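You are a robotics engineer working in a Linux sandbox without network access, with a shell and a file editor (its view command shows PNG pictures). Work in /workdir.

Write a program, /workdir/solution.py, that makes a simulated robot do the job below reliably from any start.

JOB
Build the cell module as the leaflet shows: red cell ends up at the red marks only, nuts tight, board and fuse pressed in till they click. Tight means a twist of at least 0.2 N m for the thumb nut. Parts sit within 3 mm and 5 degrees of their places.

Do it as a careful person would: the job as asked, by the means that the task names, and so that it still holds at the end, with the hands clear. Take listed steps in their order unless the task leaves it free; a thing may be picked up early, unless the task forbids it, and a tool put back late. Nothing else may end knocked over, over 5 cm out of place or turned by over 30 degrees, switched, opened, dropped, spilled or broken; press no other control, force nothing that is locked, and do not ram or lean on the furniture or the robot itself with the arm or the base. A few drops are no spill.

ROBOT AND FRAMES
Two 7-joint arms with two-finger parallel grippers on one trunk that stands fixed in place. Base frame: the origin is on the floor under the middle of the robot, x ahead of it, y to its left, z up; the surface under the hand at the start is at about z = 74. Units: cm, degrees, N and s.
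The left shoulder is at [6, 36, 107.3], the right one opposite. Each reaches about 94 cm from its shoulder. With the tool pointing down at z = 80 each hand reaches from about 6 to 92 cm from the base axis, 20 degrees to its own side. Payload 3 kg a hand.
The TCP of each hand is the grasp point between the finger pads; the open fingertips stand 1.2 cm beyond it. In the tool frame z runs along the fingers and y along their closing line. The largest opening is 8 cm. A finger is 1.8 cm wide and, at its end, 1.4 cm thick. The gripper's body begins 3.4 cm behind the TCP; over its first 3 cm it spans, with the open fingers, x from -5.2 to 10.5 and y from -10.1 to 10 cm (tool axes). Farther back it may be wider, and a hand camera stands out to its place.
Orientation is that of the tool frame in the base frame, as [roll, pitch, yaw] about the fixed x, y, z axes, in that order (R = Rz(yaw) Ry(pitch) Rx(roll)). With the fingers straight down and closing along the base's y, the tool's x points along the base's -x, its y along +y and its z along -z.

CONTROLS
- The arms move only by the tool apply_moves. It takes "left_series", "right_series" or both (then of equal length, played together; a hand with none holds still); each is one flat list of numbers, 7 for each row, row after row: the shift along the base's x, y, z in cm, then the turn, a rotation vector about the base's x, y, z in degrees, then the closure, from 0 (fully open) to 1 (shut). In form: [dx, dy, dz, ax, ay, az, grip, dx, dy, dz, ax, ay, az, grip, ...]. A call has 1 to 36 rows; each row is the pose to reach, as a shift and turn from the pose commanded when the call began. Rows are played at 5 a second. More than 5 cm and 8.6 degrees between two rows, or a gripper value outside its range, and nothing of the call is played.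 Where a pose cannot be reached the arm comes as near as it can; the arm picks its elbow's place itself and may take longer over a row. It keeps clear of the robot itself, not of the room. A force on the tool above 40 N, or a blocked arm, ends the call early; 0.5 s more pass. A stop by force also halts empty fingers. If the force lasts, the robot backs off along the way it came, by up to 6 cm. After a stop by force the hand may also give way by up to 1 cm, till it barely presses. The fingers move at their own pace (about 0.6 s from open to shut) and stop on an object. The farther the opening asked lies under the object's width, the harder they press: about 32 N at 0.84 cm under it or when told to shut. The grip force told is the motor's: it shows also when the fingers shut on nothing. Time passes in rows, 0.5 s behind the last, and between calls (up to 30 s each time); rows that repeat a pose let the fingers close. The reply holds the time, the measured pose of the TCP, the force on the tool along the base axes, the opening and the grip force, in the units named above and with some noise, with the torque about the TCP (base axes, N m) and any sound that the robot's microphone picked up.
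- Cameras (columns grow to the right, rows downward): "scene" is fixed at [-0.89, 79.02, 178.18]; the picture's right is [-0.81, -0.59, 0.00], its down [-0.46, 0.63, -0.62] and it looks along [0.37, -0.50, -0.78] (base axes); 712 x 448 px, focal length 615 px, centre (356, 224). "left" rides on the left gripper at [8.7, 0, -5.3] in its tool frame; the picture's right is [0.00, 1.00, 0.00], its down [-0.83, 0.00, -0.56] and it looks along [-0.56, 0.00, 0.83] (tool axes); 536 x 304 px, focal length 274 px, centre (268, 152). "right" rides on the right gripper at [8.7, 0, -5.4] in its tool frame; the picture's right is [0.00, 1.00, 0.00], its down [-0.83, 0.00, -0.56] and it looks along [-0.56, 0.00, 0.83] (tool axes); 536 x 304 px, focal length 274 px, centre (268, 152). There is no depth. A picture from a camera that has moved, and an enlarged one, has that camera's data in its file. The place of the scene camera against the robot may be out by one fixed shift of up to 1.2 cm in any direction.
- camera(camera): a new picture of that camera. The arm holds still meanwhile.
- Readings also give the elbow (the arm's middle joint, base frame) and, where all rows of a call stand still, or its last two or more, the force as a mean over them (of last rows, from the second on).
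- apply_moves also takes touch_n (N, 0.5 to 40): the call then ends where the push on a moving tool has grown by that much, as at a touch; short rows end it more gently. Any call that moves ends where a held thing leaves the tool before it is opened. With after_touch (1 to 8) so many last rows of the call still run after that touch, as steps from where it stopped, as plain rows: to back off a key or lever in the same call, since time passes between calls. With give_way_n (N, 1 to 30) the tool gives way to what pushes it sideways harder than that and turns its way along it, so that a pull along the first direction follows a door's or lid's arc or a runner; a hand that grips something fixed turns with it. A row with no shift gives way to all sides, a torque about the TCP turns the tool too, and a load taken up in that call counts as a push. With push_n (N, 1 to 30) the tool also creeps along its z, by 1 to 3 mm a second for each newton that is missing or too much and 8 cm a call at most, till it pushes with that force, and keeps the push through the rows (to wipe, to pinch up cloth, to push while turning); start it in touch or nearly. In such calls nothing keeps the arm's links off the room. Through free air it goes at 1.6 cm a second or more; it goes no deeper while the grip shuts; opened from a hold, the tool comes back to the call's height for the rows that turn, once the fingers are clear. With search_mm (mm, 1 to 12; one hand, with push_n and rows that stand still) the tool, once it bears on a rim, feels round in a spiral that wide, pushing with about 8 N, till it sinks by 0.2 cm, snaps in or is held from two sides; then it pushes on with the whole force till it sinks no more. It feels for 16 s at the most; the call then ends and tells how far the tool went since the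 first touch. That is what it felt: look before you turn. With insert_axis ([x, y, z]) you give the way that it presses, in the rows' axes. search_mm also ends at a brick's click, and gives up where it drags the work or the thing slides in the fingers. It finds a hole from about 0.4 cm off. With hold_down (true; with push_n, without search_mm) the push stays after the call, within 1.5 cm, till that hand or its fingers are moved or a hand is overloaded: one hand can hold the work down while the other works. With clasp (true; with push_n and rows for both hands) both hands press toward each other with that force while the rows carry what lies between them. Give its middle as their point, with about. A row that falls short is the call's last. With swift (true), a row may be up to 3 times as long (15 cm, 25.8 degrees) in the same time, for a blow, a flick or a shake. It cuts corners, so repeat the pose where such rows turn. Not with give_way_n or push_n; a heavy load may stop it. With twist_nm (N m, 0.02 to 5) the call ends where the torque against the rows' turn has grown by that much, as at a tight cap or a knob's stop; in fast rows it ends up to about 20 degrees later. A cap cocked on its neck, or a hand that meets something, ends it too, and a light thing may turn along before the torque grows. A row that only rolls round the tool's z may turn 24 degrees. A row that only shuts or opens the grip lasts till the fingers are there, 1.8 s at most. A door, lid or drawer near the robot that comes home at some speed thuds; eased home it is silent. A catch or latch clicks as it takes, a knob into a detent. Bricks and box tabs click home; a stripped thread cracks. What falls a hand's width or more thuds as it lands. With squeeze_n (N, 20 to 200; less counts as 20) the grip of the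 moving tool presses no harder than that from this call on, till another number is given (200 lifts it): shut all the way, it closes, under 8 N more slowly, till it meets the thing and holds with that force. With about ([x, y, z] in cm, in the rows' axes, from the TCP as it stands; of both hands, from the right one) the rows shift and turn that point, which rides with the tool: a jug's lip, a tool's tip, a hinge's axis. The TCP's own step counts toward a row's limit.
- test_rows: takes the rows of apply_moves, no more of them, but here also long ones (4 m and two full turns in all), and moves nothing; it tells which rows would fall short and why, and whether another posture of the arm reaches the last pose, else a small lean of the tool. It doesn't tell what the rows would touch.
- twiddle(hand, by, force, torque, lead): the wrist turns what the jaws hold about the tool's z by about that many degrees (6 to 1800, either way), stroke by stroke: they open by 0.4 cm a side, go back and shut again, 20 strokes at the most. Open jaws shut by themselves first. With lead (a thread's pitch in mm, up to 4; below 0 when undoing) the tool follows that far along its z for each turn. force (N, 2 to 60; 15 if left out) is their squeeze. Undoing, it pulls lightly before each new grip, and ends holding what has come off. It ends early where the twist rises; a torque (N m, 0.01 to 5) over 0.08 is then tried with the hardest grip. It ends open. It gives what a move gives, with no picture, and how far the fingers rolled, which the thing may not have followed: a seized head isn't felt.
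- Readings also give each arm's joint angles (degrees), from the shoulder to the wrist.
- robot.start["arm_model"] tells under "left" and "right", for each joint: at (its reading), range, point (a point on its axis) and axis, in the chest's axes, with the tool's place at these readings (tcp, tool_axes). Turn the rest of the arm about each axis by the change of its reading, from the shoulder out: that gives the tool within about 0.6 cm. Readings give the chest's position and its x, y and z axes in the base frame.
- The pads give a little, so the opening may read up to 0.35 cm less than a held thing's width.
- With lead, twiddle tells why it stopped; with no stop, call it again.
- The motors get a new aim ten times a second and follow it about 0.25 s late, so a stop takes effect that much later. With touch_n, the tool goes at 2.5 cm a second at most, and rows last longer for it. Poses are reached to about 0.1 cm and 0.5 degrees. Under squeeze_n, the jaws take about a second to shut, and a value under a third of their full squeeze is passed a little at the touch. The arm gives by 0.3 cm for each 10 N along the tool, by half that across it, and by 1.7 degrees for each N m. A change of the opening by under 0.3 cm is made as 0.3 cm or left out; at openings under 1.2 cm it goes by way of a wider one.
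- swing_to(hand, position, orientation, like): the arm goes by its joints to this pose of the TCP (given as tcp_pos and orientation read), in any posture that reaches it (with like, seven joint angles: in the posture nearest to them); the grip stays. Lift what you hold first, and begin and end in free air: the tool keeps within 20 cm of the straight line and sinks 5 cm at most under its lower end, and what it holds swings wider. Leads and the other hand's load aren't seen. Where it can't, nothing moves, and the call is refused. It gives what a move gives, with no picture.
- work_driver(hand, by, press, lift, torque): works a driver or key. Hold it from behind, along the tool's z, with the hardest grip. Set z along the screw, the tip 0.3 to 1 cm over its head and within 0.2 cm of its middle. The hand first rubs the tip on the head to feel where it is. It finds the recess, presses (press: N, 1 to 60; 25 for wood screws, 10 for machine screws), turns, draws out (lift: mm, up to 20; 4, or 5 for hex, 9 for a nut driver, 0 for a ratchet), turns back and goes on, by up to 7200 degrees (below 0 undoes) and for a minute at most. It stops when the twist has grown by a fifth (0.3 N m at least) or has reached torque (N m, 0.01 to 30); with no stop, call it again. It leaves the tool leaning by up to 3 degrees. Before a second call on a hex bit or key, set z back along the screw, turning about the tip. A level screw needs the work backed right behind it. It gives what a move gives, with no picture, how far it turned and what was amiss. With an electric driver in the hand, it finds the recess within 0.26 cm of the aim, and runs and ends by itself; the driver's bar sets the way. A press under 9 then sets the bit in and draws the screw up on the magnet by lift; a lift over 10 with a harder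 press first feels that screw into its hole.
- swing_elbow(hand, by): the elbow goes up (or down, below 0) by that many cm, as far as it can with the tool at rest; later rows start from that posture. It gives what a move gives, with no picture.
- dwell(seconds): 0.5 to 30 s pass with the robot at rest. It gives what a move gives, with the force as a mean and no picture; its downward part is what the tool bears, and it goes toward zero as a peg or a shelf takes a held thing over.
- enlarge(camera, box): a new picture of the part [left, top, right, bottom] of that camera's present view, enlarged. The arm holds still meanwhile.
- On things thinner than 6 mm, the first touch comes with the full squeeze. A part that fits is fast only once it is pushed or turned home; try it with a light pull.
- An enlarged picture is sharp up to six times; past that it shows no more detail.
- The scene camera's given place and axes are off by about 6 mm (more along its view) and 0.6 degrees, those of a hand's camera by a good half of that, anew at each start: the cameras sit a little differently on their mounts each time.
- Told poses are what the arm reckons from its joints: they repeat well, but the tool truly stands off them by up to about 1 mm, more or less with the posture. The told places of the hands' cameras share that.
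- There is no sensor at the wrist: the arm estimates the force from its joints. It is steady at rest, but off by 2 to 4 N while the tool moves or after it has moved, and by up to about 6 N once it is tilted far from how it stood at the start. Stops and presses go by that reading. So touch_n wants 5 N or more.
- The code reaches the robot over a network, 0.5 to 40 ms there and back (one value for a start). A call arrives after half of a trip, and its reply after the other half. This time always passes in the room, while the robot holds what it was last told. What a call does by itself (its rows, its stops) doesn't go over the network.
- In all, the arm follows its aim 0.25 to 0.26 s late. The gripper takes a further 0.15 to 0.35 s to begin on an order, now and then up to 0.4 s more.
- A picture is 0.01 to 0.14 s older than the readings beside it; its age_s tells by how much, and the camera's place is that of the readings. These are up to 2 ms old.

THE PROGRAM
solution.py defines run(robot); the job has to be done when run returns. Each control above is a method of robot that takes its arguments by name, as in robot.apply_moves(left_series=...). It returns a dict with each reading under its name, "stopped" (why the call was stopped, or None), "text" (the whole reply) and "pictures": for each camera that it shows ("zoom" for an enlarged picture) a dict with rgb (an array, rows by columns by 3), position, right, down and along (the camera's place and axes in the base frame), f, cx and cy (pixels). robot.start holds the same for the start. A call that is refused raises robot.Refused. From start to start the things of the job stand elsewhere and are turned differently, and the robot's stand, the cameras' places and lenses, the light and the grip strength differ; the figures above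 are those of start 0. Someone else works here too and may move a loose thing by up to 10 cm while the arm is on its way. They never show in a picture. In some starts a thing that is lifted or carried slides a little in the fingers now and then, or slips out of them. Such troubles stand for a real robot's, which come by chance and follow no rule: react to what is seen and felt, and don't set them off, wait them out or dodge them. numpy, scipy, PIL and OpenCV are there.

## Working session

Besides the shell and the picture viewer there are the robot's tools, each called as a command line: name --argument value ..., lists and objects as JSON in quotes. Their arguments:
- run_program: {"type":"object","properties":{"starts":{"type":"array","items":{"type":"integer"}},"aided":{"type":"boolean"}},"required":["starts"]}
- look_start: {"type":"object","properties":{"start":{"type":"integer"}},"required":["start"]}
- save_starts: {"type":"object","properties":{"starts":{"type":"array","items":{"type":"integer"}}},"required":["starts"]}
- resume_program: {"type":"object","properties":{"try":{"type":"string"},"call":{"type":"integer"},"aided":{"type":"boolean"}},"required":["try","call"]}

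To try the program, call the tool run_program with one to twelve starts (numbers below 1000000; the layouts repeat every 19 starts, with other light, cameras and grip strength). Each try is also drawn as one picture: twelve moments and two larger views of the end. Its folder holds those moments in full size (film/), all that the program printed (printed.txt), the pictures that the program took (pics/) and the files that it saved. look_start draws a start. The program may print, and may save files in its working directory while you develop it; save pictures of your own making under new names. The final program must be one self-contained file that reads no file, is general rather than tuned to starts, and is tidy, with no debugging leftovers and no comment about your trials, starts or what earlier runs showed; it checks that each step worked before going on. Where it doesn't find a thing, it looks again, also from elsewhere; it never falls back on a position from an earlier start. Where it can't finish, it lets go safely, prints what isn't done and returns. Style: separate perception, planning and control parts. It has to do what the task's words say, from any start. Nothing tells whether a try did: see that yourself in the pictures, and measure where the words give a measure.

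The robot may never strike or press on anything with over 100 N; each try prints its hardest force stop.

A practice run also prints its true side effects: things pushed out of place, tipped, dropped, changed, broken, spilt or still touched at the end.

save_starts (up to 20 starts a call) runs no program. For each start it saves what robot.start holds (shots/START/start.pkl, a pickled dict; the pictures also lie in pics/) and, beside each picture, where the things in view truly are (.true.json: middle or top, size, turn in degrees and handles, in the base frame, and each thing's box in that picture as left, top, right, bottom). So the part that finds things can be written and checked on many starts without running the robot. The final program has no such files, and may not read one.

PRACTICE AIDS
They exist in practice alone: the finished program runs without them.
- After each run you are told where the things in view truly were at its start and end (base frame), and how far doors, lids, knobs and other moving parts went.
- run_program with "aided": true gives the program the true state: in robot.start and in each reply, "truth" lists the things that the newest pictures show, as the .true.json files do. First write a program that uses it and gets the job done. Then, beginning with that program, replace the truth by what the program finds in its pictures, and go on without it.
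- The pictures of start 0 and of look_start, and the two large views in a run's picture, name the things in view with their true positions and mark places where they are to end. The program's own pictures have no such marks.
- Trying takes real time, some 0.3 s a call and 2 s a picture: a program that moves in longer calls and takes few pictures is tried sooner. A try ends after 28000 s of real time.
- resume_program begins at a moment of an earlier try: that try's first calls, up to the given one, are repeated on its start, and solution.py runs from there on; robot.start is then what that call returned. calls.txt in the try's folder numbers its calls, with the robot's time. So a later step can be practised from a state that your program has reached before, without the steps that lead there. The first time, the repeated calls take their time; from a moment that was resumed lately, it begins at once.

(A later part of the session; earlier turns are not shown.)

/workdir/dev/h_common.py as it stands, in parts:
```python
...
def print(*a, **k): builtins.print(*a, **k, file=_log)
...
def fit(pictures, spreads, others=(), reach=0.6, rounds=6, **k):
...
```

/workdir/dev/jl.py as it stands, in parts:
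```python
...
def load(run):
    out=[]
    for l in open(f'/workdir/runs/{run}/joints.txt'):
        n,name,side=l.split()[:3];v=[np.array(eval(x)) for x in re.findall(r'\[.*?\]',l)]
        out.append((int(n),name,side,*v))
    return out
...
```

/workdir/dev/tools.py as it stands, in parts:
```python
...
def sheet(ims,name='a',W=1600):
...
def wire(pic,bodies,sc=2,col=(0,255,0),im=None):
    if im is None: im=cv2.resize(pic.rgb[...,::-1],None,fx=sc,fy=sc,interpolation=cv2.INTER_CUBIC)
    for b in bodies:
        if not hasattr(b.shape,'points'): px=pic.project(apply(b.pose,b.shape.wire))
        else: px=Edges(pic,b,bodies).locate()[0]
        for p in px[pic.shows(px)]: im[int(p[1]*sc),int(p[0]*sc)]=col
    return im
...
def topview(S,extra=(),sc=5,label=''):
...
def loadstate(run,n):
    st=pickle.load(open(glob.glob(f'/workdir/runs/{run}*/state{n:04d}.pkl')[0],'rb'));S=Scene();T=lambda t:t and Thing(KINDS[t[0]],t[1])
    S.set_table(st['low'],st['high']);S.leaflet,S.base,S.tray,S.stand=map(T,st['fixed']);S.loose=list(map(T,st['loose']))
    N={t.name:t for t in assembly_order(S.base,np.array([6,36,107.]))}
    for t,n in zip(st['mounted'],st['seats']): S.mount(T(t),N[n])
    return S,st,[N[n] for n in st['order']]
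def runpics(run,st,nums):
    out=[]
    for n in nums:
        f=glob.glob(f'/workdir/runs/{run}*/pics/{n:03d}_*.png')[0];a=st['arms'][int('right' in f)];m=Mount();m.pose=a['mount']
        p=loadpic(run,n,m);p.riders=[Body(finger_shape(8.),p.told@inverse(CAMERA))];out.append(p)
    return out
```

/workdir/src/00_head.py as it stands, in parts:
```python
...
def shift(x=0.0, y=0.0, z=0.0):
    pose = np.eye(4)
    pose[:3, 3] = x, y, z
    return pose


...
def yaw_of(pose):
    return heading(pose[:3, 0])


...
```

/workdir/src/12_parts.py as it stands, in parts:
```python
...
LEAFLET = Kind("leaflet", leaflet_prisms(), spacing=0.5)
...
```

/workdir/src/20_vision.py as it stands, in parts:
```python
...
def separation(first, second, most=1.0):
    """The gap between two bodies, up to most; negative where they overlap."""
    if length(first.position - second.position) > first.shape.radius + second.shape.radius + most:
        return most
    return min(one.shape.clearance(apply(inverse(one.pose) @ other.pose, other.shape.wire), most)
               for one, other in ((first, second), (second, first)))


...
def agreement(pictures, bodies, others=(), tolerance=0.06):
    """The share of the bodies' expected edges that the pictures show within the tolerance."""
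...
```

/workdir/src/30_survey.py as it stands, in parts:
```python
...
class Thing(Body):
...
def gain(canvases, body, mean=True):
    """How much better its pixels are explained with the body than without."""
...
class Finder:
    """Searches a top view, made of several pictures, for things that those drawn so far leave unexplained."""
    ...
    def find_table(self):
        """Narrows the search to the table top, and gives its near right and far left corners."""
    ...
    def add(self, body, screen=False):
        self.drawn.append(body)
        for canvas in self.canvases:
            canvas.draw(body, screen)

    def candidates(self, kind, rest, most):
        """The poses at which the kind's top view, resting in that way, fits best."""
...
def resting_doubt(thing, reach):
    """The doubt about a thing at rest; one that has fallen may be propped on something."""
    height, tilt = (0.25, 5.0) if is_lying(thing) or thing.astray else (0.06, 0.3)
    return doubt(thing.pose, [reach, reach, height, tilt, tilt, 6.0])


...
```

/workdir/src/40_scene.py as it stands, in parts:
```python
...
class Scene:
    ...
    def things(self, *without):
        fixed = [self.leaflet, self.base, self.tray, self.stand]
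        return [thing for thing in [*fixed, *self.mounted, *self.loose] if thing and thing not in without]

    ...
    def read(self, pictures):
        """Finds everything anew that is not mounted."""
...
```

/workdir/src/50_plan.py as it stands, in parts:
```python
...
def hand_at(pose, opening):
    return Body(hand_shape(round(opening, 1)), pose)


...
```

```bash
cd /workdir && f(){ sed -n "/$2/,/$3/p" runs/083_start$1/log.txt | grep -v "shares" | cut -c1-${4:-240} | head -${5:-30}; echo -----; }; f 83 "== 18  board call 7[3-9]" "== recover 1 call 8" 300; f 88 "== 18  board call 728" "xxx" 200 42; f 86 "call 306" "== 8"; f 85 "call 242" "== recover"
```

```text
== 18  board call 757 real 1160
  strange 0.0  [101]  look board 1 share 0.61 [-0.07  0.03 -0.02] [ 67.32 -25.15  73.96] 0 [-0.07 -0.08  0.58]
  gripped right 3.34 [0.  0.  1.3] 0 [  3.4 180.    0.    0.    0.    0.    0.    1. ] [-0.01 -0.02  0.03]
  [102]  place clamp bar 2 0.74 [-0.01 -0.11  0.01 -0.01 -0.01 -0.12]
  [103]  hold 0.87 [-0.08 -0.    0.08] [-0.06 -1.31  0.08]
   call 781 apply_moves STOP stopped in row 4 (right hand): touch | sound None
  seat True 0.27 [0.6, 0.7, 2.5] [0.08 0.04]
   call 782 apply_moves STOP  | sound snap
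   push 18.0 True [62.97  1.01 85.  ] [-4.3, -5.6, 17.3] 
== 19  fuse call 787 real 1190
   call 790 apply_moves STOP stopped in row 20 (right hand): the force on the tool passed its limit at 45 N (the readings are from after the stop); the commanded pose is now the measured one | sound None
   short [ 80.7  -23.08  88.96] [ 81.5  -24.54  87.76] [6.8, 53.8, 2.5, 62.0, 5.1, 68.5, 38.2] time_s: 1438.2
left_tcp_pos: [62.36, 53.27, 110.47]
left_orientation: [-179.8, -0.1, -179.9]
left_wrist_force: [1.0, 0.5, -0.3]
left_moment: [-0.05, 0.05, -0.05]
left_grip_width: 7.98
left_finger_forc
Looking again for the way of the right arm, which was held up.
== recover 1 call 790
   loose [('fuse', 83.0, -25.6, 74.6, 96)]
== 19  fuse call 817 real 1219
  strange 0.0  [104]  look fuse 3 share 0.83 [-0.09  0.11 -0.14] [ 82.91 -25.5   74.45] 92 [0.32]
  gripped right 2.82 [0.  0.  1.8] 2 [ 2.9  0.  50.   0.   0.   0.   0.   0. ] [-0.02  0.02 -0.03]
  [105]  place clamp bar 2 0.55 [-0.12 -0.11  0.02 -0.   -0.   -0.3 ]
  [106]  hold 1.00 [0.03 0.01 0.12] [-0.06  0.46  0.03]
   call 847 apply_moves STOP stopped in row 6 (right hand): touch | sound None
  seat True 0.55 [-0.2, 2.1, 0.7] [ 0.03 -0.05]
   call 848 apply_moves STOP  | sound snap
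   push 18.0 True [60.06 -7.21 86.38] [-3.6, 0.5, 17.1] 
-----
== 18  board call 728 real 1186
  strange 0.0  [101]  look board 1 share 0.81 [-0.01 -0.   -0.02] [ 59.62 -31.37  74.09] 0 [-0.1  -0.06  0.67]
   call 736 apply_moves STOP stopped in row 18 (right hand): touch | sound None
Looking again for what the right hand met on its way down.
== recover 1 call 736
   loose [('board', 59.6, -31.4, 74.1, 0), ('fuse', 85.1, -47.6, 74.5, 86)]
== 18  board call 760 real 1222
  strange 0.0  [102]  look board 1 share 0.51 [-0.    0.01 -0.03] [ 59.63 -31.39  74.06] 0 [-0.11 -0.08  0.57]
  gripped right 3.34 [-0.9  0.   0.6] 1 [  3.4 -90.    0.   33.6   0.   -0.    0.    3.4] [-0.02 -0.01  0.01]
  [103]  hold 0.50 [-0.12  0.    0.14] [-0.   -0.51  0.01]
  [104]  [105]  [106]  [107]  [108]  [109]  [110]  [111]  hold 0.87 [0.07 0.   0.18] [ 0.01 -0.12 -0.  ]
  strange 0.0  put down False -0.10329594678475473
== 18  board call 778 real 1249
  strange 0.0  [112]  look board 1 share 0.52 [-0.06 -0.02 -0.01] [ 54.94 -34.02  73.99] 0 [-0.16 -0.2   0.54]
  gripped right 3.34 [0.  0.  1.3] 0 [  3.4 180.    0.    0.    0.    0.    0.    1. ] [-0.03 -0.02 -0.05]
  [113]  place clamp bar 2 0.91 [-0.03  0.06 -0.01 -0.01 -0.02 -0.16]
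  [114]  hold 0.90 [0.05 0.02 0.02] [-0.01  0.07  0.09]
   call 803 apply_moves STOP stopped in row 4 (right hand): touch | sound None
  seat True 0.22 [1.3, 1.8, 0.1] [ 0.02 -0.01]
   call 804 apply_moves STOP  | sound snap
   push 18.0 True [ 65.01 -11.57  84.97] [-5.0, -1.1, 16.4] 
== 19  fuse call 810 real 1280
  strange 0.0  [115]  look fuse 3 share 0.80 [ 0.02 -0.03 -0.07] [ 85.16 -47.59  74.39] 90 [0.27]
  gripped right 2.81 [0.  0.  0.6] 0 [  2.9  90.   33.  -13.2   0.    0.    0.    2.9] [ 0.02  0.04 -0.02]
  [116]  hold 0.66 [ 0.09 -0.01  0.04] [-0.09  0.07  0.1 ]
  strange 0.0   call 834 apply_moves STOP stopped in row 22 (right hand): touch | sound None
Looking again for what the right hand met on its way down.
== recover 1 call 834
  [117]  hold 0.39 [ 0.01 -0.01 -0.01] [-0.02  0.09  0.04]
  [118]  [119]  [120]  [121]  [122]  [123]  [124]  [125]  hold 0.63 [ 0.11 -0.01  0.15] [ 0.02 -1.05 -0.03]
  strange 0.0  put down False -0.07720309208559684
   loose [('fuse', 51.0, -16.0, 74.5, 91)]
== 19  fuse call 869 real 1337
  strange 0.0  [126]  look fuse 3 share 0.94 [ 0.06  0.03 -0.02] [ 51.02 -15.97  74.44] 92 [0.19]
  gripped right 2.83 [0. 0. 1.] 0 [ 2.9 90.  -0.   0.   0.  -0.   0.   0.3] [-0.04  0.   -0.02]
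  [127]  hold 0.82 [ 0.   -0.    0.03] [-0.15  2.2   0.11]
  strange 0.0  put down False 0.0027217881237930897
== 19  fuse call 894 real 1371
  strange 0.0  [128]  look fuse 3 share 0.84 [-0.02 -0.03  0.  ] [ 50.98 -14.03  74.43] 91 [0.23]
  gripped right 2.83 [0.  0.  1.8] 2 [ 2.9  0.  50.   0.   0.   0.   0.   0. ] [-0.   -0.07 -0.  ]
  [129]  place clamp bar 2 0.70 [-0.1   0.06 -0.01  0.   -0.   -0.22]
  [130]  hold 0.98 [0.06 0.   0.05] [-0.02 -0.19  0.  ]
-----
== 7  cell 6 of the short row call 306 real 496
  strange 0.0  [38]  look cell 1 share 0.78 [-0.01  0.04 -0.  ] [52.46 33.14 77.91] 180 [0.31]
  gripped left 2.02 [ 0.   0.  -3.4] None [  2.1 -60.    0.    0.    0.    0.    0.    0. ] [0.04 0.05 0.05]
  [39]  place base 1 0.88 [ 0.02 -0.04 -0.   -0.    0.   -0.09]
  [40]  hold 0.94 [ 0.01 -0.01  0.01] [0.21 0.11 0.  ]
  [41]  place base 1 0.96 [-0.03  0.02 -0.   -0.    0.    0.  ]
   call 327 apply_moves STOP stopped in row 6 (left hand): touch | sound None
  seat True 0.77 [0.8, -0.2, 0.8] [ 0.   -0.07]
   push 10.0 False [58.73 -4.02 82.33] [-7.4, 0.2, 7.4] 
  felt 0.76 [-6.0, 0.3, 2.1] [ 0.22 -0.03]
Looking again for the seat of the cell 6 of the short row.
== recover 1 call 331
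  [42]  hold 0.48 [ 0.04 -0.02 -0.04] [ 0.14  0.53 -0.  ]
  [43]  [44]  [45]  [46]  [47]  [48]  [49]  [50]  hold 0.87 [ 0.01 -0.03  0.75] [ 0.37  0.4  -0.  ]
  strange 0.0  put down False -0.04167064820614996
   loose [('clamp bar', 51.8, -27.3, 74.0, 0), ('long strip', 38.4, -32.0, 74.0, 0), ('short strip', 44.5, -10.9, 74.0, 0), ('cell', 42.3, 33.1, 77.9, 0), ('cell', 58.9, 38.5, 77.5, 0), ('cell', 58.2, 15.4, 77.5, 0), ('cell', 45.0, 5.3, 77.
== 7  cell 6 of the short row call 366 real 598
  strange 0.0  [51]  look cell 1 share 0.95 [-0.01  0.09  0.  ] [45.    5.35 77.55] 180 [0.46]
  gripped left 2.02 [ 0.   0.  -3.4] None [  2.1 -90.    0.    0.    0.    0.    0.    0. ] [ 0.01 -0.02  0.01]
  [52]  place base 1 0.91 [-0.05 -0.01 -0.01 -0.    0.    0.02]
  [53]  hold 0.95 [-0.   -0.01  0.03] [ 0.18 -0.03  0.01]
  [54]  place base 1 0.92 [-0.06 -0.01 -0.01 -0.    0.    0.12]
   call 388 apply_moves STOP stopped in row 8 (left hand): touch | sound None
  seat True -0.00 [0.1, 0.7, 0.6] [ 0.01 -0.  ]
  [55]  inspect 1 0.88 cell [ 0.06  0.04  0.01 -0.2   0.16 -0.02]
== 8  cell 5 of the short row call 391 real 627
-----
== 4  cell 3 of the long row call 242 real 421
  strange 0.0  [23]  look cell 1 share 0.91 [-0.08  0.11  0.01] [59.66 31.08 77.47] 0 [0.41]
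  gripped left 2.05 [0.  0.  3.4] None [  2.1 -45.    0.    0.    0.    0.    0.    0. ] [-0.09  0.03 -0.02]
  [24]  place base 1 0.94 [ 0.01  0.08 -0.02  0.   -0.   -0.03]
  [25]  hold 0.61 [-0.07  0.    0.07] [ 0.03 -1.18 -0.  ]
  [26]  place base 1 0.87 [ 0.05 -0.05 -0.05  0.    0.   -0.09]
   call 265 apply_moves STOP stopped in row 5 (left hand): touch | sound None
  seat True 2.14 [-0.2, -1.3, 2.5] [ 0.16 -0.12]
   push 10.0 False [ 58.36 -10.48  83.65] [-3.3, -2.5, 5.0] 
  felt 1.95 [-2.6, -2.4, 3.8] [ 0.26 -0.28]
Looking again for the seat of the cell 3 of the long row.
== recover 2 call 268
-----
```

```bash
cd /workdir && sed -n '/^def hand_prisms/,/^$/p' src/12_parts.py; cat > dev/t_hit.py <<'E'
exec(open('/workdir/dev/tools.py').read())
import re
ims=[]
for a in sys.argv[1:]:
    run,sn,n,op=a.split(':');n=int(n)
    S,st,seats=loadstate(run,int(sn))
    J={int(l.split()[0]):l for l in open(f'/workdir/runs/{run}/joints.txt')}
    m=re.findall(r'\[.*?\]',J[n]);p=shift(*eval(m[2]));p[:3,:3]=Rotation.from_euler('xyz',eval(m[3]),degrees=True).as_matrix()
    h=hand_at(p,float(op));print(J[n].strip(),S.low,S.high,S.leaflet.position,[(t.kind.name,round(float(separation(h,t,4)),2)) for t in S.things() if separation(h,t,4)<4],[round(float(separation(h,r,4)),2) for r in S.room])
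    ims.append(topview(S,[h],sc=7,label=a))
sheet(ims)
E
python3 dev/t_hit.py 083_start83:787:790:8 083_start88:728:736:4.1 083_start88:810:834:2.9; grep -n "^78[5-9] \|^79[0-2] " runs/083_start83/joints.txt
```

```text
def hand_prisms(opening, margin):
    """The fingers, and with a margin the palm, its box, the camera on its stalk and the wrist."""
    blocks = [(-2.2, 2.2, 10.1, -8.0, -3.4, 1.2), (-3.2, 3.2, 9.6, -10.5, -6.4, 2.5), (-5.2, -2.2, 1.8, -10.0, -4.55, 0.0),
              (2.2, 7.5, 1.2, -8.5, -5.8, 0.0), (-6.0, 6.0, 6.0, -28.0, -10.5, 5.0)]
    camera = np.array([(9.55, -4.7), (7.5, -6.0), (7.5, -7.8), (10.5, -7.8), (10.5, -6.2)]) + margin * np.array([0.5, 1.0])
    return finger_prisms(opening) + [Prism(camera, -2.2 - margin, 2.2 + margin, "unknown", turn(x=90))] + [
        box(x0 - margin, x1 + margin, -half - margin, half + margin, low - margin, high + margin, "unknown", corner)
        for x0, x1, half, low, high, corner in blocks]
790 apply_moves right [6.8, 53.8, 2.5, 62.0, 5.1, 68.5, 38.2] [36.1, -32.1, 119.3] [80.7, -23.08, 88.96] [177.5, -7.5, 148.3] [ 40. -50.] [93.    53.333] [93.075 44.332 74.018] [] [3.77, 4.0, 4.0]
736 apply_moves right [1.2, 46.2, -2.3, 89.8, 14.5, 80.8, 12.8] [34.51, -35.71, 123.21] [62.24, -32.38, 79.76] [179.3, -38.2, 159.5] [ 40. -65.] [93.333 38.   ] [ 72.978 -19.504  74.071] [('leaflet', 2.56), ('base', 0.98), ('cell', 3.65), ('cell', 3.01), ('short strip', 2.74), ('long strip', 2.66), ('clamp bar', -0.2), ('nut', 0.37), ('board', 2.08)] [4.0, 4.0, 4.0]
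834 apply_moves right [10.2, 30.5, -2.5, 126.7, -56.0, 39.1, -38.2] [28.9, -32.2, 130.3] [57.07, -34.62, 76.95] [179.8, -32.8, -84.2] [ 40. -65.] [93.333 38.   ] [ 72.965 -19.513  74.068] [('base', 1.0), ('cell', 2.39), ('long strip', 1.62), ('clamp bar', 0.57), ('nut', 0.34)] [4.0, 4.0, 4.0]
458:785 apply_moves right [15.6, 40.4, 20.3, 96.1, -19.6, 46.7, -25.9] [30.6, -26.19, 126.31] [62.97, 1.02, 85.0] [-178.9, -0.5, -109.1]
459:786 apply_moves right [15.6, 40.4, 20.3, 96.2, -19.6, 46.6, -25.9] [30.61, -26.22, 126.4] [62.96, 1.02, 85.0] [-178.9, -0.5, -109.1]
460:787 apply_moves right [15.3, 38.4, 20.9, 95.9, -18.8, 49.3, -26.3] [30.0, -26.4, 127.31] [62.89, 1.03, 87.13] [-179.0, -1.0, -109.2]
461:790 apply_moves right [6.8, 53.8, 2.5, 62.0, 5.1, 68.5, 38.2] [36.1, -32.1, 119.3] [80.7, -23.08, 88.96] [177.5, -7.5, 148.3]
462:791 apply_moves left [-17.8, 6.1, 0.8, 105.9, 0.1, 68.3, -16.9] [16.99, 39.39, 137.8] [62.38, 53.25, 110.46] [-179.8, -0.1, -179.9]
463:792 apply_moves right [6.9, 53.4, 2.3, 62.5, 5.1, 68.5, 38.6] [36.01, -32.0, 119.51] [80.56, -23.06, 89.0] [177.8, -7.5, 147.9]
```

View /workdir/v/a.png

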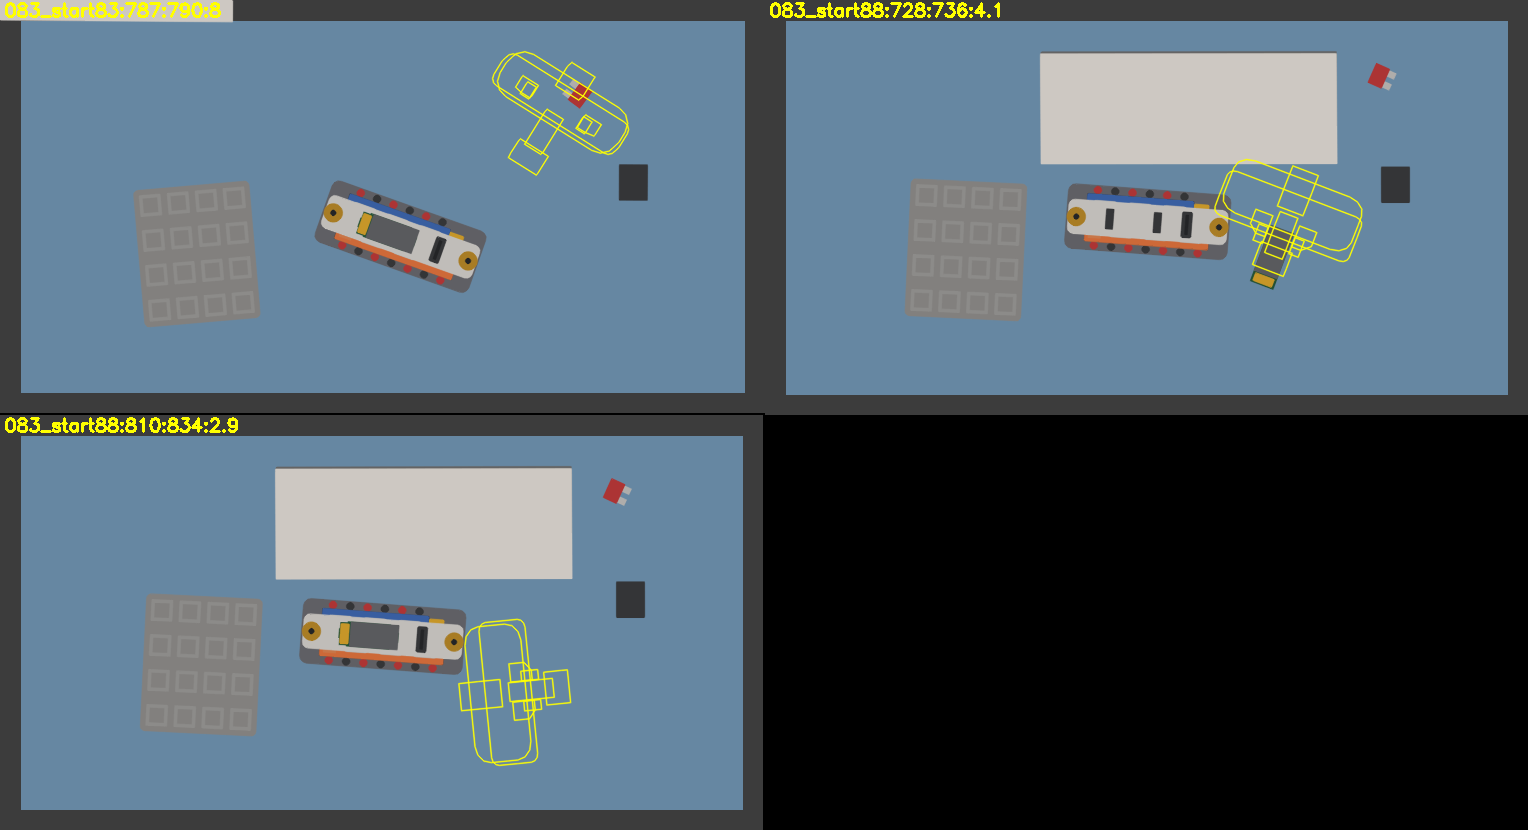

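```bash
cd /workdir && cat src/30_survey.py | sed -n 1,215p; sed -n 120,130p dev/tools.py; python3 - <<'E'
import glob,pickle,numpy as np
np.set_printoptions(precision=1,suppress=True)
bad=0;n=0;R=[]
for d in sorted(glob.glob('/workdir/runs/0[4-8]*_start*')):
    seen=set()
    for f in sorted(glob.glob(d+'/state*.pkl')):
        st=pickle.load(open(f,'rb'));L=st['fixed'][0]
        if not L: continue
        k=tuple(L[1][:3,3].round(3))
        if k in seen: continue
        seen.add(k);n+=1
        r=(L[1][0,3]-st['high'][0],L[1][1,3]-(st['low'][1]+st['high'][1])/2,np.degrees(np.arctan2(L[1][1,0],L[1][0,0])),st['high'][0]-st['low'][0],st['high'][1]-st['low'][1]);R.append(r)
        if abs(r[0]+20)>1.5 or abs(r[2])>1.5 or abs(r[4]-103)>1.5 or abs(r[3]-53)>1.5: print(f[-28:],np.array(r))
R=np.array(R);print(n,np.percentile(R,[1,10,50,90,99],axis=0))
E
```

```text
# ======================================================================================
# Perception: finding the things on the table
# ======================================================================================

GRID = 3.0  # map cells in a cm
MAP_LOW, MAP_HIGH = np.array([12.0, -80.0]), np.array([105.0, 70.0])
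LEAST_GAIN = 0.15
Layer = namedtuple("Layer", "paint upward height weights")


class Thing(Body):
    def __init__(self, kind, pose):
        super().__init__(kind.shape, pose)
        self.kind, self.seat, self.astray, self.fast = kind, None, False, False


def likeness(colours, paint, upward=1.0):
    """From 1 for the own colour of a paint, given by index, down to 0 for one that it cannot show."""
    alike = np.exp(-0.5 * np.square((colours - shaded(paint, upward)) / PAINT_SPREAD[paint]).sum(-1))
    return np.where(paint == PAINT_INDEX["unknown"], np.float32(0.4), alike)


def balanced(picture):
    """The picture's colours with the light's strength and cast taken out, going by the table."""
    colours = picture.colours[::4, ::4].reshape(-1, 3)
    nominal = colour_space(PAINTS["table"][0])
    table = nominal
    for width in (0.2, 0.12, 0.1):
        alike = np.linalg.norm(colours[:, 1:] - table[1:], axis=1) < width
        if alike.mean() < 0.03:
            return picture.colours
        table = np.median(colours[alike], axis=0)
    return picture.colours - table + nominal


class Canvas:
    """A picture, with how well the things drawn into it so far explain each of its pixels."""

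    def __init__(self, picture, stride=1):
        self.picture, self.stride, self.eye = picture, stride, picture.pose[:3, 3]
        self.colours = balanced(picture)[::stride, ::stride]
        self.pixels = np.dstack(np.meshgrid(*(np.arange(0, count, stride) + 0.5 for count in picture.size)))
        self.rays = picture.rays(self.pixels)
        self.depth = (TABLE_Z - self.eye[2]) / np.minimum(self.rays[..., 2], -1e-3)
        self.explained = likeness(self.colours, PAINT_INDEX["table"])
        self.open = np.ones(self.depth.shape, np.float32)
        for rider in picture.riders:
            self.draw(rider, screen=True)

    def render(self, body):
        """The pixels where the body would show, with its depth and its likeness there."""
        corners = self.picture.project(apply(body.pose, body.shape.bounds))
        low, high = (np.clip(end / self.stride, 0, self.depth.shape[::-1]).astype(int)
                     for end in (corners.min(0), corners.max(0) + self.stride))
        rows, columns = (grid.ravel() for grid in np.mgrid[low[1]:high[1], low[0]:high[0]])
        back = inverse(body.pose)
        depth, paint, normal = body.shape.cast(apply(back, self.eye), self.rays[rows, columns] @ back[:3, :3].T)
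        front = depth < self.depth[rows, columns]
        where = rows[front], columns[front]
        return where, depth[front], likeness(self.colours[where], paint[front], normal[front] @ body.pose[2, :3])

    def draw(self, body, screen=False):
        """Adds a body. Nothing is searched for where a screen shows."""
        where, depth, alike = self.render(body)
        self.depth[where], self.explained[where] = depth, alike
        if screen:
            self.open[where], self.explained[where] = 0.0, np.maximum(alike, 0.3)

    def rewards(self, paints):
        """For each pixel, how much better each of the paints would explain it."""
        return np.dstack([likeness(self.colours, paint, 0.7) - self.explained for paint in paints])

    def sight(self, points):
        """The rows and columns of points, and whether the camera would see them there."""
        pixels = self.picture.project(points)
        columns, rows = np.moveaxis(np.clip(pixels / self.stride, 0, np.array(self.depth.shape[::-1]) - 1).astype(int), -1, 0)
        near = np.square(points - self.eye).sum(-1) < np.square(self.depth[rows, columns] + 0.2)
        return rows, columns, near & self.picture.shows(pixels)


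def gain(canvases, body, mean=True):
    """How much better its pixels are explained with the body than without."""
    total, count = 0.0, 0
    for canvas in canvases:
        where, _, alike = canvas.render(body)
        total, count = total + (alike - canvas.explained[where]).sum(), count + len(alike)
    return total / max(count, 100) if mean else total


def hunt(canvases, body, spreads, count=1200):
    """The pose that explains the pictures best, of many drawn ever more closely round the best so far."""
    random, (points, paints, normals) = np.random.default_rng(0), body.shape.skin
    used, layer = np.unique(paints, return_inverse=True)
    rewards, poses = [canvas.rewards(used) for canvas in canvases], body.pose[None]
    for scale in 0.65 ** np.arange(9):
        steps = scale * random.multivariate_normal(np.zeros(6), spreads, count)
        changes = np.tile(np.eye(4), (count, 1, 1))
        changes[:, :3, :3], changes[:, :3, 3] = Rotation.from_rotvec(steps[:, 3:], degrees=True).as_matrix(), steps[:, :3]
        poses = np.vstack([poses, poses[np.arange(count) % len(poses)] @ changes])
        axes = poses[:, :3, :3].transpose(0, 2, 1)
        spots, facing, scores = points @ axes + poses[:, None, :3, 3], normals @ axes, 0.0
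        for canvas, reward in zip(canvases, rewards):
            (rows, columns, seen), back = canvas.sight(spots), canvas.eye - spots
            area = np.maximum((back * facing).sum(-1), 0) / np.square(back).sum(-1) ** 1.5 * canvas.picture.focal ** 2
            worth = reward[rows, columns, layer]
            scores = scores + (seen * area * np.maximum(worth, (1.1 - scale) * worth)).sum(1)
        poses = poses[np.argsort(-scores)[:40]]
    return poses[0]


class Finder:
    """Searches a top view, made of several pictures, for things that those drawn so far leave unexplained."""

    def __init__(self, pictures, stride=1):
        self.pictures, self.canvases, self.drawn = pictures, [Canvas(picture, stride) for picture in pictures], []
        self.low, self.high = MAP_LOW, MAP_HIGH

    def top_view(self, images, height):
        """The mean of one image for each picture, laid flat at a height over the table; rows run along y."""
        xs, ys = np.meshgrid(*(np.arange(low, high, 1 / GRID) for low, high in zip(self.low, self.high)))
        points = np.dstack([xs, ys, np.full_like(xs, TABLE_Z + height)])
        total, weight = 0.0, 0.0
        for canvas, image in zip(self.canvases, images):
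            where = (canvas.picture.project(points) - 0.5).astype(np.float32)
            total = total + cv2.remap(image * canvas.open, where, None, cv2.INTER_LINEAR)
            weight = weight + cv2.remap(canvas.open, where, None, cv2.INTER_LINEAR)
        return total / np.maximum(weight, 1.0)

    def find_table(self):
        """Narrows the search to the table top, and gives its near right and far left corners."""
        seen = (self.top_view([canvas.explained for canvas in self.canvases], 0.0) > 0.3).astype(np.uint8)
        seen = cv2.morphologyEx(seen, cv2.MORPH_OPEN, np.ones((5, 5), np.uint8))
        count, _, stats, _ = cv2.connectedComponentsWithStats(seen)
        pieces = stats[1:count][stats[1:count, cv2.CC_STAT_AREA] > 150 * GRID ** 2]
        if not len(pieces):
            raise Lost("the table")
        self.narrow(*(self.low + corner / GRID for corner in (pieces[:, :2].min(0), (pieces[:, :2] + pieces[:, 2:4]).max(0))))
        return self.low, self.high

    def narrow(self, low, high):
        self.low, self.high = low, high
        for canvas in self.canvases:
            spots = canvas.picture.on_level(canvas.pixels, TABLE_Z)[..., :2]
            canvas.explained[((spots < low) | (spots > high)).any(-1)] = 0.3

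    def add(self, body, screen=False):
        self.drawn.append(body)
        for canvas in self.canvases:
            canvas.draw(body, screen)

    def candidates(self, kind, rest, most):
        """The poses at which the kind's top view, resting in that way, fits best."""
        layers = top_layers(kind, rest)
        views = [self.top_view([likeness(canvas.colours, layer.paint, layer.upward) - canvas.explained
                                for canvas in self.canvases], layer.height) for layer in layers]
        size = len(layers[0].weights)
        span = 360 if tilt_of(rest) % 180 > 1 else kind.symmetry
        yaws = np.arange(0, max(span, 1), min(15.0, np.degrees(0.8 / kind.shape.radius)))
        if kind is LEAFLET:
            yaws = np.arange(-12.0, 13.0, 2.0)
        scores = []
        for yaw in yaws:
            spin = cv2.getRotationMatrix2D((size // 2, size // 2), -yaw, 1.0)
            kernels = [cv2.warpAffine(np.float32(layer.weights), spin, (size, size)) for layer in layers]
            scores.append(sum(cv2.filter2D(view, -1, kernel, borderType=cv2.BORDER_CONSTANT)
                              for view, kernel in zip(views, kernels)))
        scores = np.array(scores)
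        peaks = np.argwhere((scores == maximum_filter(scores, 5, mode="wrap")) & (scores > 0.08))
        peaks = peaks[np.argsort(-scores[tuple(peaks.T)])][:most]
        return [flat_pose(*(self.low + np.array([column, row]) / GRID), yaws[turned]) @ rest for turned, row, column in peaks]

    def find(self, kind, count, floor=lambda pose: 0.0, guesses=(), least_share=0.25):
        """Up to count things of a kind. floor gives the height of what lies under a pose."""
        poses = [raised(pose, floor(pose)) for rest in kind.rests for pose in self.candidates(kind, rest, 2 * count + 3)]
        gains = {thing: gain(self.canvases, thing) for thing in (Thing(kind, pose) for pose in [*poses, *guesses])}
        found, fitted = [], set()
        while gains and len(found) < count:
            thing = max(gains, key=lambda one: gains[one] + 0.1 * (one not in fitted))
            if gains[thing] < (LEAST_GAIN if thing in fitted else LEAST_GAIN / 2):
                del gains[thing]
            elif thing not in fitted:
                fitted.add(thing)
                reach, rounds = (1.5, 8) if kind is LEAFLET else (0.6, 4)
                share = fit(self.pictures, {thing: resting_doubt(thing, reach)}, self.drawn, reach, rounds)
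                thing.agreement = share  #D
                gains[thing] = gain(self.canvases, thing) * (share > least_share and self.has_room(thing))
            else:
                if kind.symmetry == 360 and gain(self.canvases, Thing(kind, thing.pose @ turn(z=180))) > gains[thing]:
                    thing.pose = thing.pose @ turn(z=180)
                found.append(thing)
                self.add(thing, screen=kind is LEAFLET)
                thing.gain = gains[thing]  #D
                del gains[thing]
                for other in gains:
                    if length(other.position - thing.position) < 12 and len(found) < count and gains[other]:
                        gains[other] = gain(self.canvases, other) * (separation(other, thing) > -0.5)
        return found

    def has_room(self, thing):
        return all(separation(thing, other) > -1.0 for other in self.drawn)

    def hot_spots(self, kind, most):
        """The points over the table where the pictures agree best on an unexplained patch of the kind's colours."""
        paints, counts = np.unique(kind.shape.skin[1], return_counts=True)
        axes = [np.arange(low, high) for low, high in zip([*self.low, TABLE_Z + 0.5], [*self.high, TABLE_Z + 13])]
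        points, scores = np.stack(np.meshgrid(*axes, indexing="ij"), -1), 0.0
        for canvas in self.canvases:
            rows, columns, seen = canvas.sight(points)
            reward = canvas.rewards(paints[counts > 0.15 * counts.sum()]).max(-1)
            scores = scores + seen * np.maximum(reward, 0.3 * reward)[rows, columns]
        scores = gaussian_filter(scores, 0.7)
        peaks = (scores == maximum_filter(scores, 5)) & (scores > 0.1)
        return points[peaks][np.argsort(-scores[peaks])][:most]
def runpics(run,st,nums):
    out=[]
    for n in nums:
        f=glob.glob(f'/workdir/runs/{run}*/pics/{n:03d}_*.png')[0];a=st['arms'][int('right' in f)];m=Mount();m.pose=a['mount']
        p=loadpic(run,n,m);p.riders=[Body(finger_shape(8.),p.told@inverse(CAMERA))];out.append(p)
    return out
ns/047_start20/state0057.pkl [-21.1  -3.7   1.9  53.3 103.3]
ns/047_start20/state0188.pkl [-21.1  -3.7   1.9  53.3 103.3]
ns/047_start20/state0371.pkl [-21.1  -3.7   1.9  53.3 103.3]
ns/047_start20/state0423.pkl [-21.1  -3.7   1.9  53.3 103.3]
ns/047_start20/state0504.pkl [-21.1  -3.7   1.9  53.3 103.3]
ns/047_start20/state0548.pkl [-21.1  -3.4   1.9  53.7 103.3]
ns/047_start20/state0998.pkl [-21.2  -3.3   1.5  53.3 103.3]
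ns/047_start32/state0057.pkl [-20.9  -1.2  -1.5  53.  103. ]
ns/047_start32/state0332.pkl [-20.9  -1.2  -1.5  53.  103. ]
ns/047_start32/state0586.pkl [-21.2  -1.2  -1.5  53.3 103. ]
ns/048_start35/state0752.pkl [-19.3  -0.6   2.8  53.3 103.3]
ns/048_start39/state0057.pkl [-21.   -3.7   1.8  53.3 103.3]
ns/048_start39/state0212.pkl [-21.   -3.6   1.8  53.3 103.3]
ns/061_start46/state0925.pkl [ -0.4  42.5   0.1  53.3 103. ]
ns/061_start46/state1038.pkl [ -0.3  42.5   0.2  53.3 103. ]
ns/061_start48/state0578.pkl [-19.1  -0.7   2.9  53.7 103. ]
ns/061_start48/state0613.pkl [-20.   -0.8   1.6  53.7 103. ]
ns/061_start48/state0661.pkl [-19.1  -0.7   2.9  53.7 103. ]
ns/061_start48/state0688.pkl [ -1.1 -43.8   0.3  53.7 103. ]
ns/062_start51/state0057.pkl [-21.2  -0.9  -1.6  53.3 103. ]
ns/062_start51/state0105.pkl [-21.2  -0.9  -1.6  53.3 103. ]
ns/062_start51/state0572.pkl [-21.2  -0.9  -1.6  53.3 103. ]
ns/070_start58/state0057.pkl [-21.1  -3.6   1.9  53.3 103. ]
ns/070_start58/state0142.pkl [-21.1  -3.7   1.9  53.3 103. ]
ns/070_start58/state0250.pkl [-21.1  -3.7   1.9  53.3 103. ]
ns/070_start58/state0373.pkl [-21.1  -3.7   1.9  53.3 103. ]
/072_start1008/state0057.pkl [-21.1  -3.6   1.9  53.3 103. ]
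/072_start1008/state0211.pkl [-21.1  -3.7   1.9  53.7 103.3]
/072_start1008/state0273.pkl [-21.1  -3.7   1.8  53.3 103. ]
/072_start1008/state0612.pkl [-21.1  -3.7   1.9  53.3 103. ]
/072_start1008/state0959.pkl [-21.1  -3.7   1.9  53.3 103. ]
ns/075_start70/state0524.pkl [-21.1  -1.1  -1.5  53.3 103.3]
ns/075_start77/state0057.pkl [-21.1  -3.9   1.6  53.3 103. ]
ns/083_start83/state0757.pkl [  0.1  42.7  -0.5  53.  103.3]
ns/083_start83/state0817.pkl [-20.6  -4.6   8.3  53.3 103.3]
349 [[-21.2  -6.2  -1.5  53.  102.7]
 [-20.4  -4.9  -0.2  53.  103. ]
 [-20.1  -0.7  -0.   53.3 103. ]
 [-19.8   0.    0.7  53.3 103.3]
 [ -9.7   0.7   2.4  53.7 103.7]]
```

```bash
cd /workdir && ls runs/083_start83/pics | grep png | tail -42 | tr '\n' ' '; ls runs/061_start48/pics | grep png | grep -v zoom | tail -42 | tr '\n' ' '; sed -n '/^def top_layers/,/^$/p;/^def resting_doubt/,/^$/p' src/*.py; sed -n 215,260p src/30_survey.py
```

```text
621_zoom.png 624_zoom.png 642_zoom.png 645_zoom.png 649_zoom.png 652_zoom.png 688_zoom.png 691_zoom.png 723_zoom.png 726_zoom.png 750_right.png 751_zoom.png 761_zoom.png 762_zoom.png 770_right.png 771_zoom.png 774_zoom.png 777_zoom.png 795_left.png 798_left.png 801_left.png 808_right.png 811_right.png 814_right.png 818_zoom.png 827_zoom.png 830_zoom.png 833_zoom.png 856_left.png 859_left.png 863_left.png 869_right.png 872_right.png 875_right.png 879_zoom.png 882_zoom.png 885_zoom.png 895_zoom.png 898_zoom.png 901_zoom.png 919_zoom.png 922_zoom.png 579_left.png 582_left.png 585_left.png 590_right.png 593_right.png 596_right.png 604_left.png 608_left.png 611_left.png 616_right.png 619_right.png 622_right.png 632_left.png 635_left.png 638_left.png 644_right.png 647_right.png 650_right.png 665_left.png 668_left.png 671_left.png 676_right.png 679_right.png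 682_right.png 690_left.png 694_left.png 697_left.png 702_right.png 705_right.png 708_right.png 718_left.png 721_left.png 724_left.png 729_right.png 733_right.png 736_right.png 744_left.png 747_left.png 750_left.png 755_right.png 758_right.png 761_right.png def resting_doubt(thing, reach):
    """The doubt about a thing at rest; one that has fallen may be propped on something."""
    height, tilt = (0.25, 5.0) if is_lying(thing) or thing.astray else (0.06, 0.3)
    return doubt(thing.pose, [reach, reach, height, tilt, tilt, 6.0])

def top_layers(kind, rest):
    """The kind as seen from above, in layers of one paint and height each.

        return points[peaks][np.argsort(-scores[peaks])][:most]

    def best_flip(self, thing, bias=1.0):
        """The thing, or a like one turned over or round if that fits better by more than the bias."""
        middle = shift(*(thing.shape.low + thing.shape.high) / 2)
        flips = [turn(y=180), turn(x=180), turn(z=180)][:3 if thing.kind.symmetry == 360 else 1]
        rivals = [Thing(thing.kind, thing.pose @ middle @ flip @ inverse(middle)) for flip in flips]
        for rival in rivals:
            rival.astray = thing.astray
            fit(self.pictures, {rival: resting_doubt(rival, 0.4)}, self.drawn, reach=0.6, rounds=6)
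        self.ratios = [gain(self.canvases, rival, mean=False) / gain(self.canvases, thing, mean=False) for rival in rivals]  #D
        return max([thing, *rivals], key=lambda one: gain(self.canvases, one, mean=False) * (bias if one is thing else 1.0))

    def best_near(self, thing, shift_doubt, turn_doubt):
        """A like thing at whatever pose near its own fits best, whichever way up."""
        found = Thing(thing.kind, hunt(self.canvases, thing, np.diag(np.square([shift_doubt] * 3 + [turn_doubt] * 3))))
        found.astray = True
        fit(self.pictures, {found: resting_doubt(found, 0.3)}, self.drawn, reach=0.4, rounds=6)
        return self.best_flip(found)

    def find_astray(self, kind, guesses):
        """A thing that may have fallen anywhere and lie anyhow, or None. guesses are doubtful finds of it."""
        rivals = [self.best_near(Thing(kind, shift(*spot)), 0.8 + kind.shape.radius / 4, 100.0) for spot in self.hot_spots(kind, 2)]
        scores = {thing: gain(self.canvases, thing, mean=False) * (1.15 if thing in guesses else 1.0)
                  for thing in [*rivals, *guesses] if gain(self.canvases, thing) > LEAST_GAIN}
        thing = max(scores, key=scores.get, default=None)
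        print("   astray", kind.name, [(t in guesses, np.round(t.position, 1), round(tilt_of(t.pose)), round(v), round(agreement(self.pictures, [t], self.drawn), 2)) for t, v in scores.items()])  #D
        if thing:
            self.add(thing)
        return thing


def is_lying(thing):
    """Whether a thing has fallen over; a cell that leans counts, too."""
    return abs(tilt_of(thing.pose) - 90) < (78 if thing.kind is CELL else 45)


def is_upright(thing):
    """Whether a thing stands as it will be mounted; a cell may do so on either end."""
    return not is_lying(thing) and (thing.kind is CELL or tilt_of(thing.pose) < 25)


def keep_on_table(thing):
    """Lifts a thing that was measured too deep."""
    thing.pose = raised(thing.pose, max(0.0, TABLE_Z - 0.05 - lowest(thing)))
```

```bash
cd /workdir && cat > dev/t_leaf.py <<'E'
exec(open('/workdir/dev/tools.py').read())
ims=[]
for run,sn,nums in (('083_start83',757,(795,798,801,808,811,814)),('083_start83',817,(856,859,863,869,872,875)),('083_start83',57,None)):
    S,st,seats=loadstate(run,sn)
    if not nums: print(S.leaflet.position);continue
    pics=runpics(run,st,nums);F=Finder(pics);F.find_table()
    for p in F.candidates(LEAFLET,LEAFLET.rests[0],5):
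        t=Thing(LEAFLET,p);g=gain(F.canvases,t);sh=fit(pics,{t:resting_doubt(t,1.5)},[],1.5,8)
        print(p[:3,3],round(yaw_of(p)),'%.3f'%g,'->',t.position,'%.1f %.2f %.3f'%(yaw_of(t.pose),sh,gain(F.canvases,t)))
    L=loadstate(run,57)[0].leaflet;print('true',gain(F.canvases,L),agreement(pics,[L],[]))
    ims+=[wire(p,[L],sc=1) for p in pics]
sheet(ims)
E
python3 dev/t_leaf.py
```

```text
[73.     1.    74.017] 0 0.599 -> [73.193  1.225 73.977] -0.5 0.68 0.610
[49.667 30.667 74.017] 4 -0.136 -> [50.026 29.969 74.018] 4.7 0.16 -0.138
[ 92.    -42.333  74.017] 0 0.546 -> [ 92.735 -42.334  74.018] 0.1 0.42 0.584
[92.333 44.333 74.017] 0 0.586 -> [93.231 44.332 74.018] -0.5 0.42 0.616
[48.667 39.    74.017] 6 -0.058 -> [49.193 39.676 74.015] 4.9 0.21 -0.045Traceback (most recent call last):
  File "/workdir/dev/t_leaf.py", line 10, in <module>
    L=loadstate(run,57)[0].leaflet;print('true',gain(F.canvases,L),agreement(pics,[L],[]))
      ~~~~~~~~~^^^^^^^^
  File "<string>", line 115, in loadstate
IndexError: list index out of range
```

View /workdir/v/a.png

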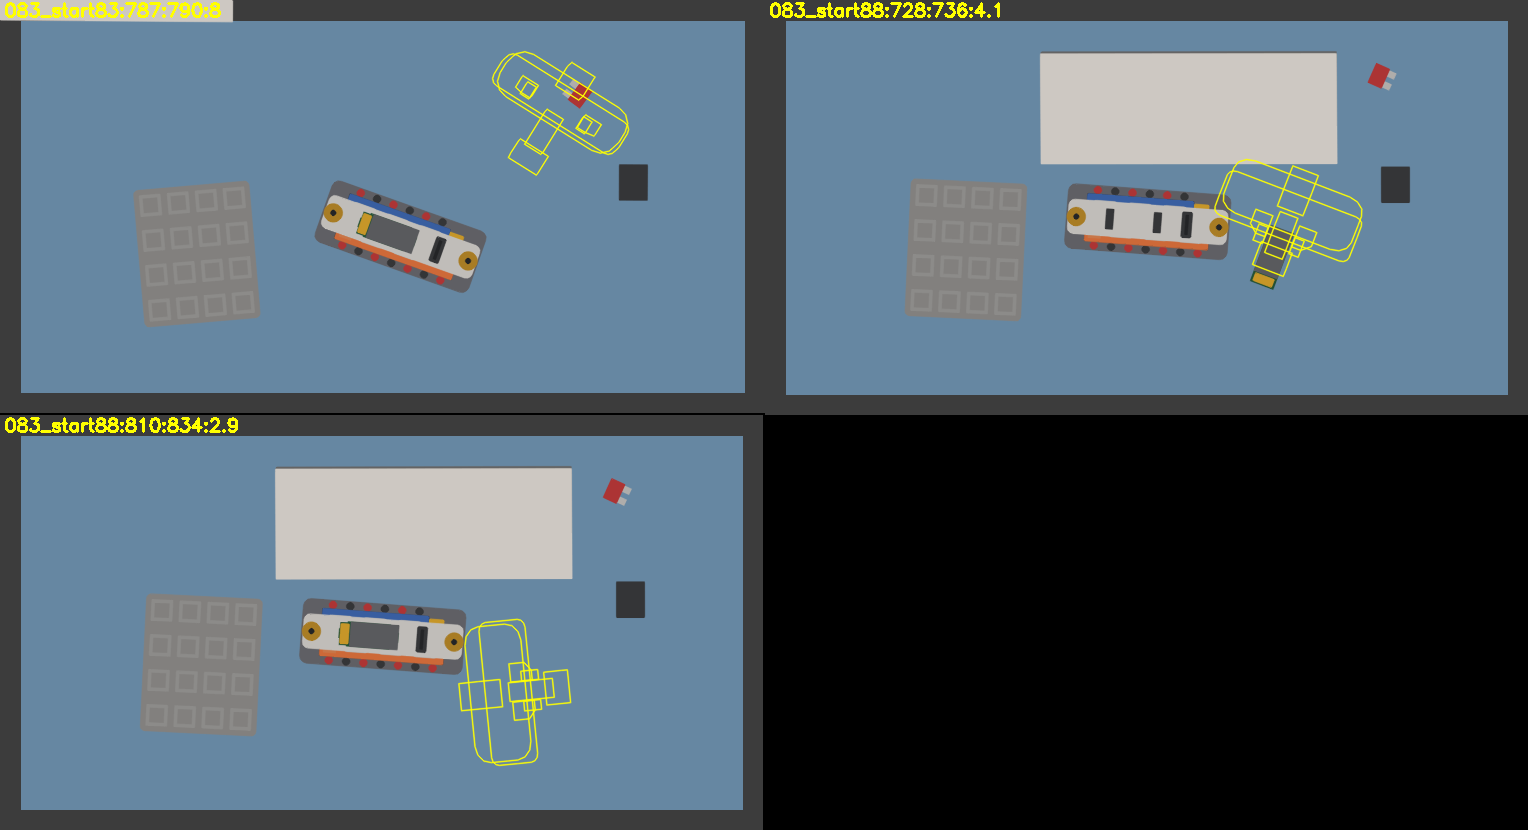

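```bash
cd /workdir && ls runs/083_start83/state* | head -1; sed -i 's/loadstate(run,57)\[0\]/loadstate(run,710)[0]/; s/,(.083_start83.,57,None)//' dev/t_leaf.py; python3 dev/t_leaf.py
```

```text
runs/083_start83/state0060.pkl
[73.     1.    74.017] 0 0.599 -> [73.193  1.225 73.977] -0.5 0.68 0.610
[49.667 30.667 74.017] 4 -0.136 -> [50.026 29.969 74.018] 4.7 0.16 -0.138
[ 92.    -42.333  74.017] 0 0.546 -> [ 92.735 -42.334  74.018] 0.1 0.42 0.584
[92.333 44.333 74.017] 0 0.586 -> [93.231 44.332 74.018] -0.5 0.42 0.616
[48.667 39.    74.017] 6 -0.058 -> [49.193 39.676 74.015] 4.9 0.21 -0.045
true 0.6054873 0.6044362292051756
[72.667 -3.    74.017] 8 0.605 -> [72.827 -2.779 73.966] 7.9 0.63 0.614
[73.667  0.    74.017] -8 0.513 -> [74.13  -0.023 74.018] -9.0 0.13 0.522
[92.333 43.    74.017] 0 0.572 -> [93.047 42.999 74.018] -0.1 0.49 0.608
[49.667 30.667 74.017] 4 -0.141 -> [50.046 29.96  74.019] 4.8 0.17 -0.143
[92.333 30.667 74.017] 6 0.487 -> [93.024 30.739 74.018] -0.1 0.71 0.534
true 0.52148056 0.07749077490774908
```

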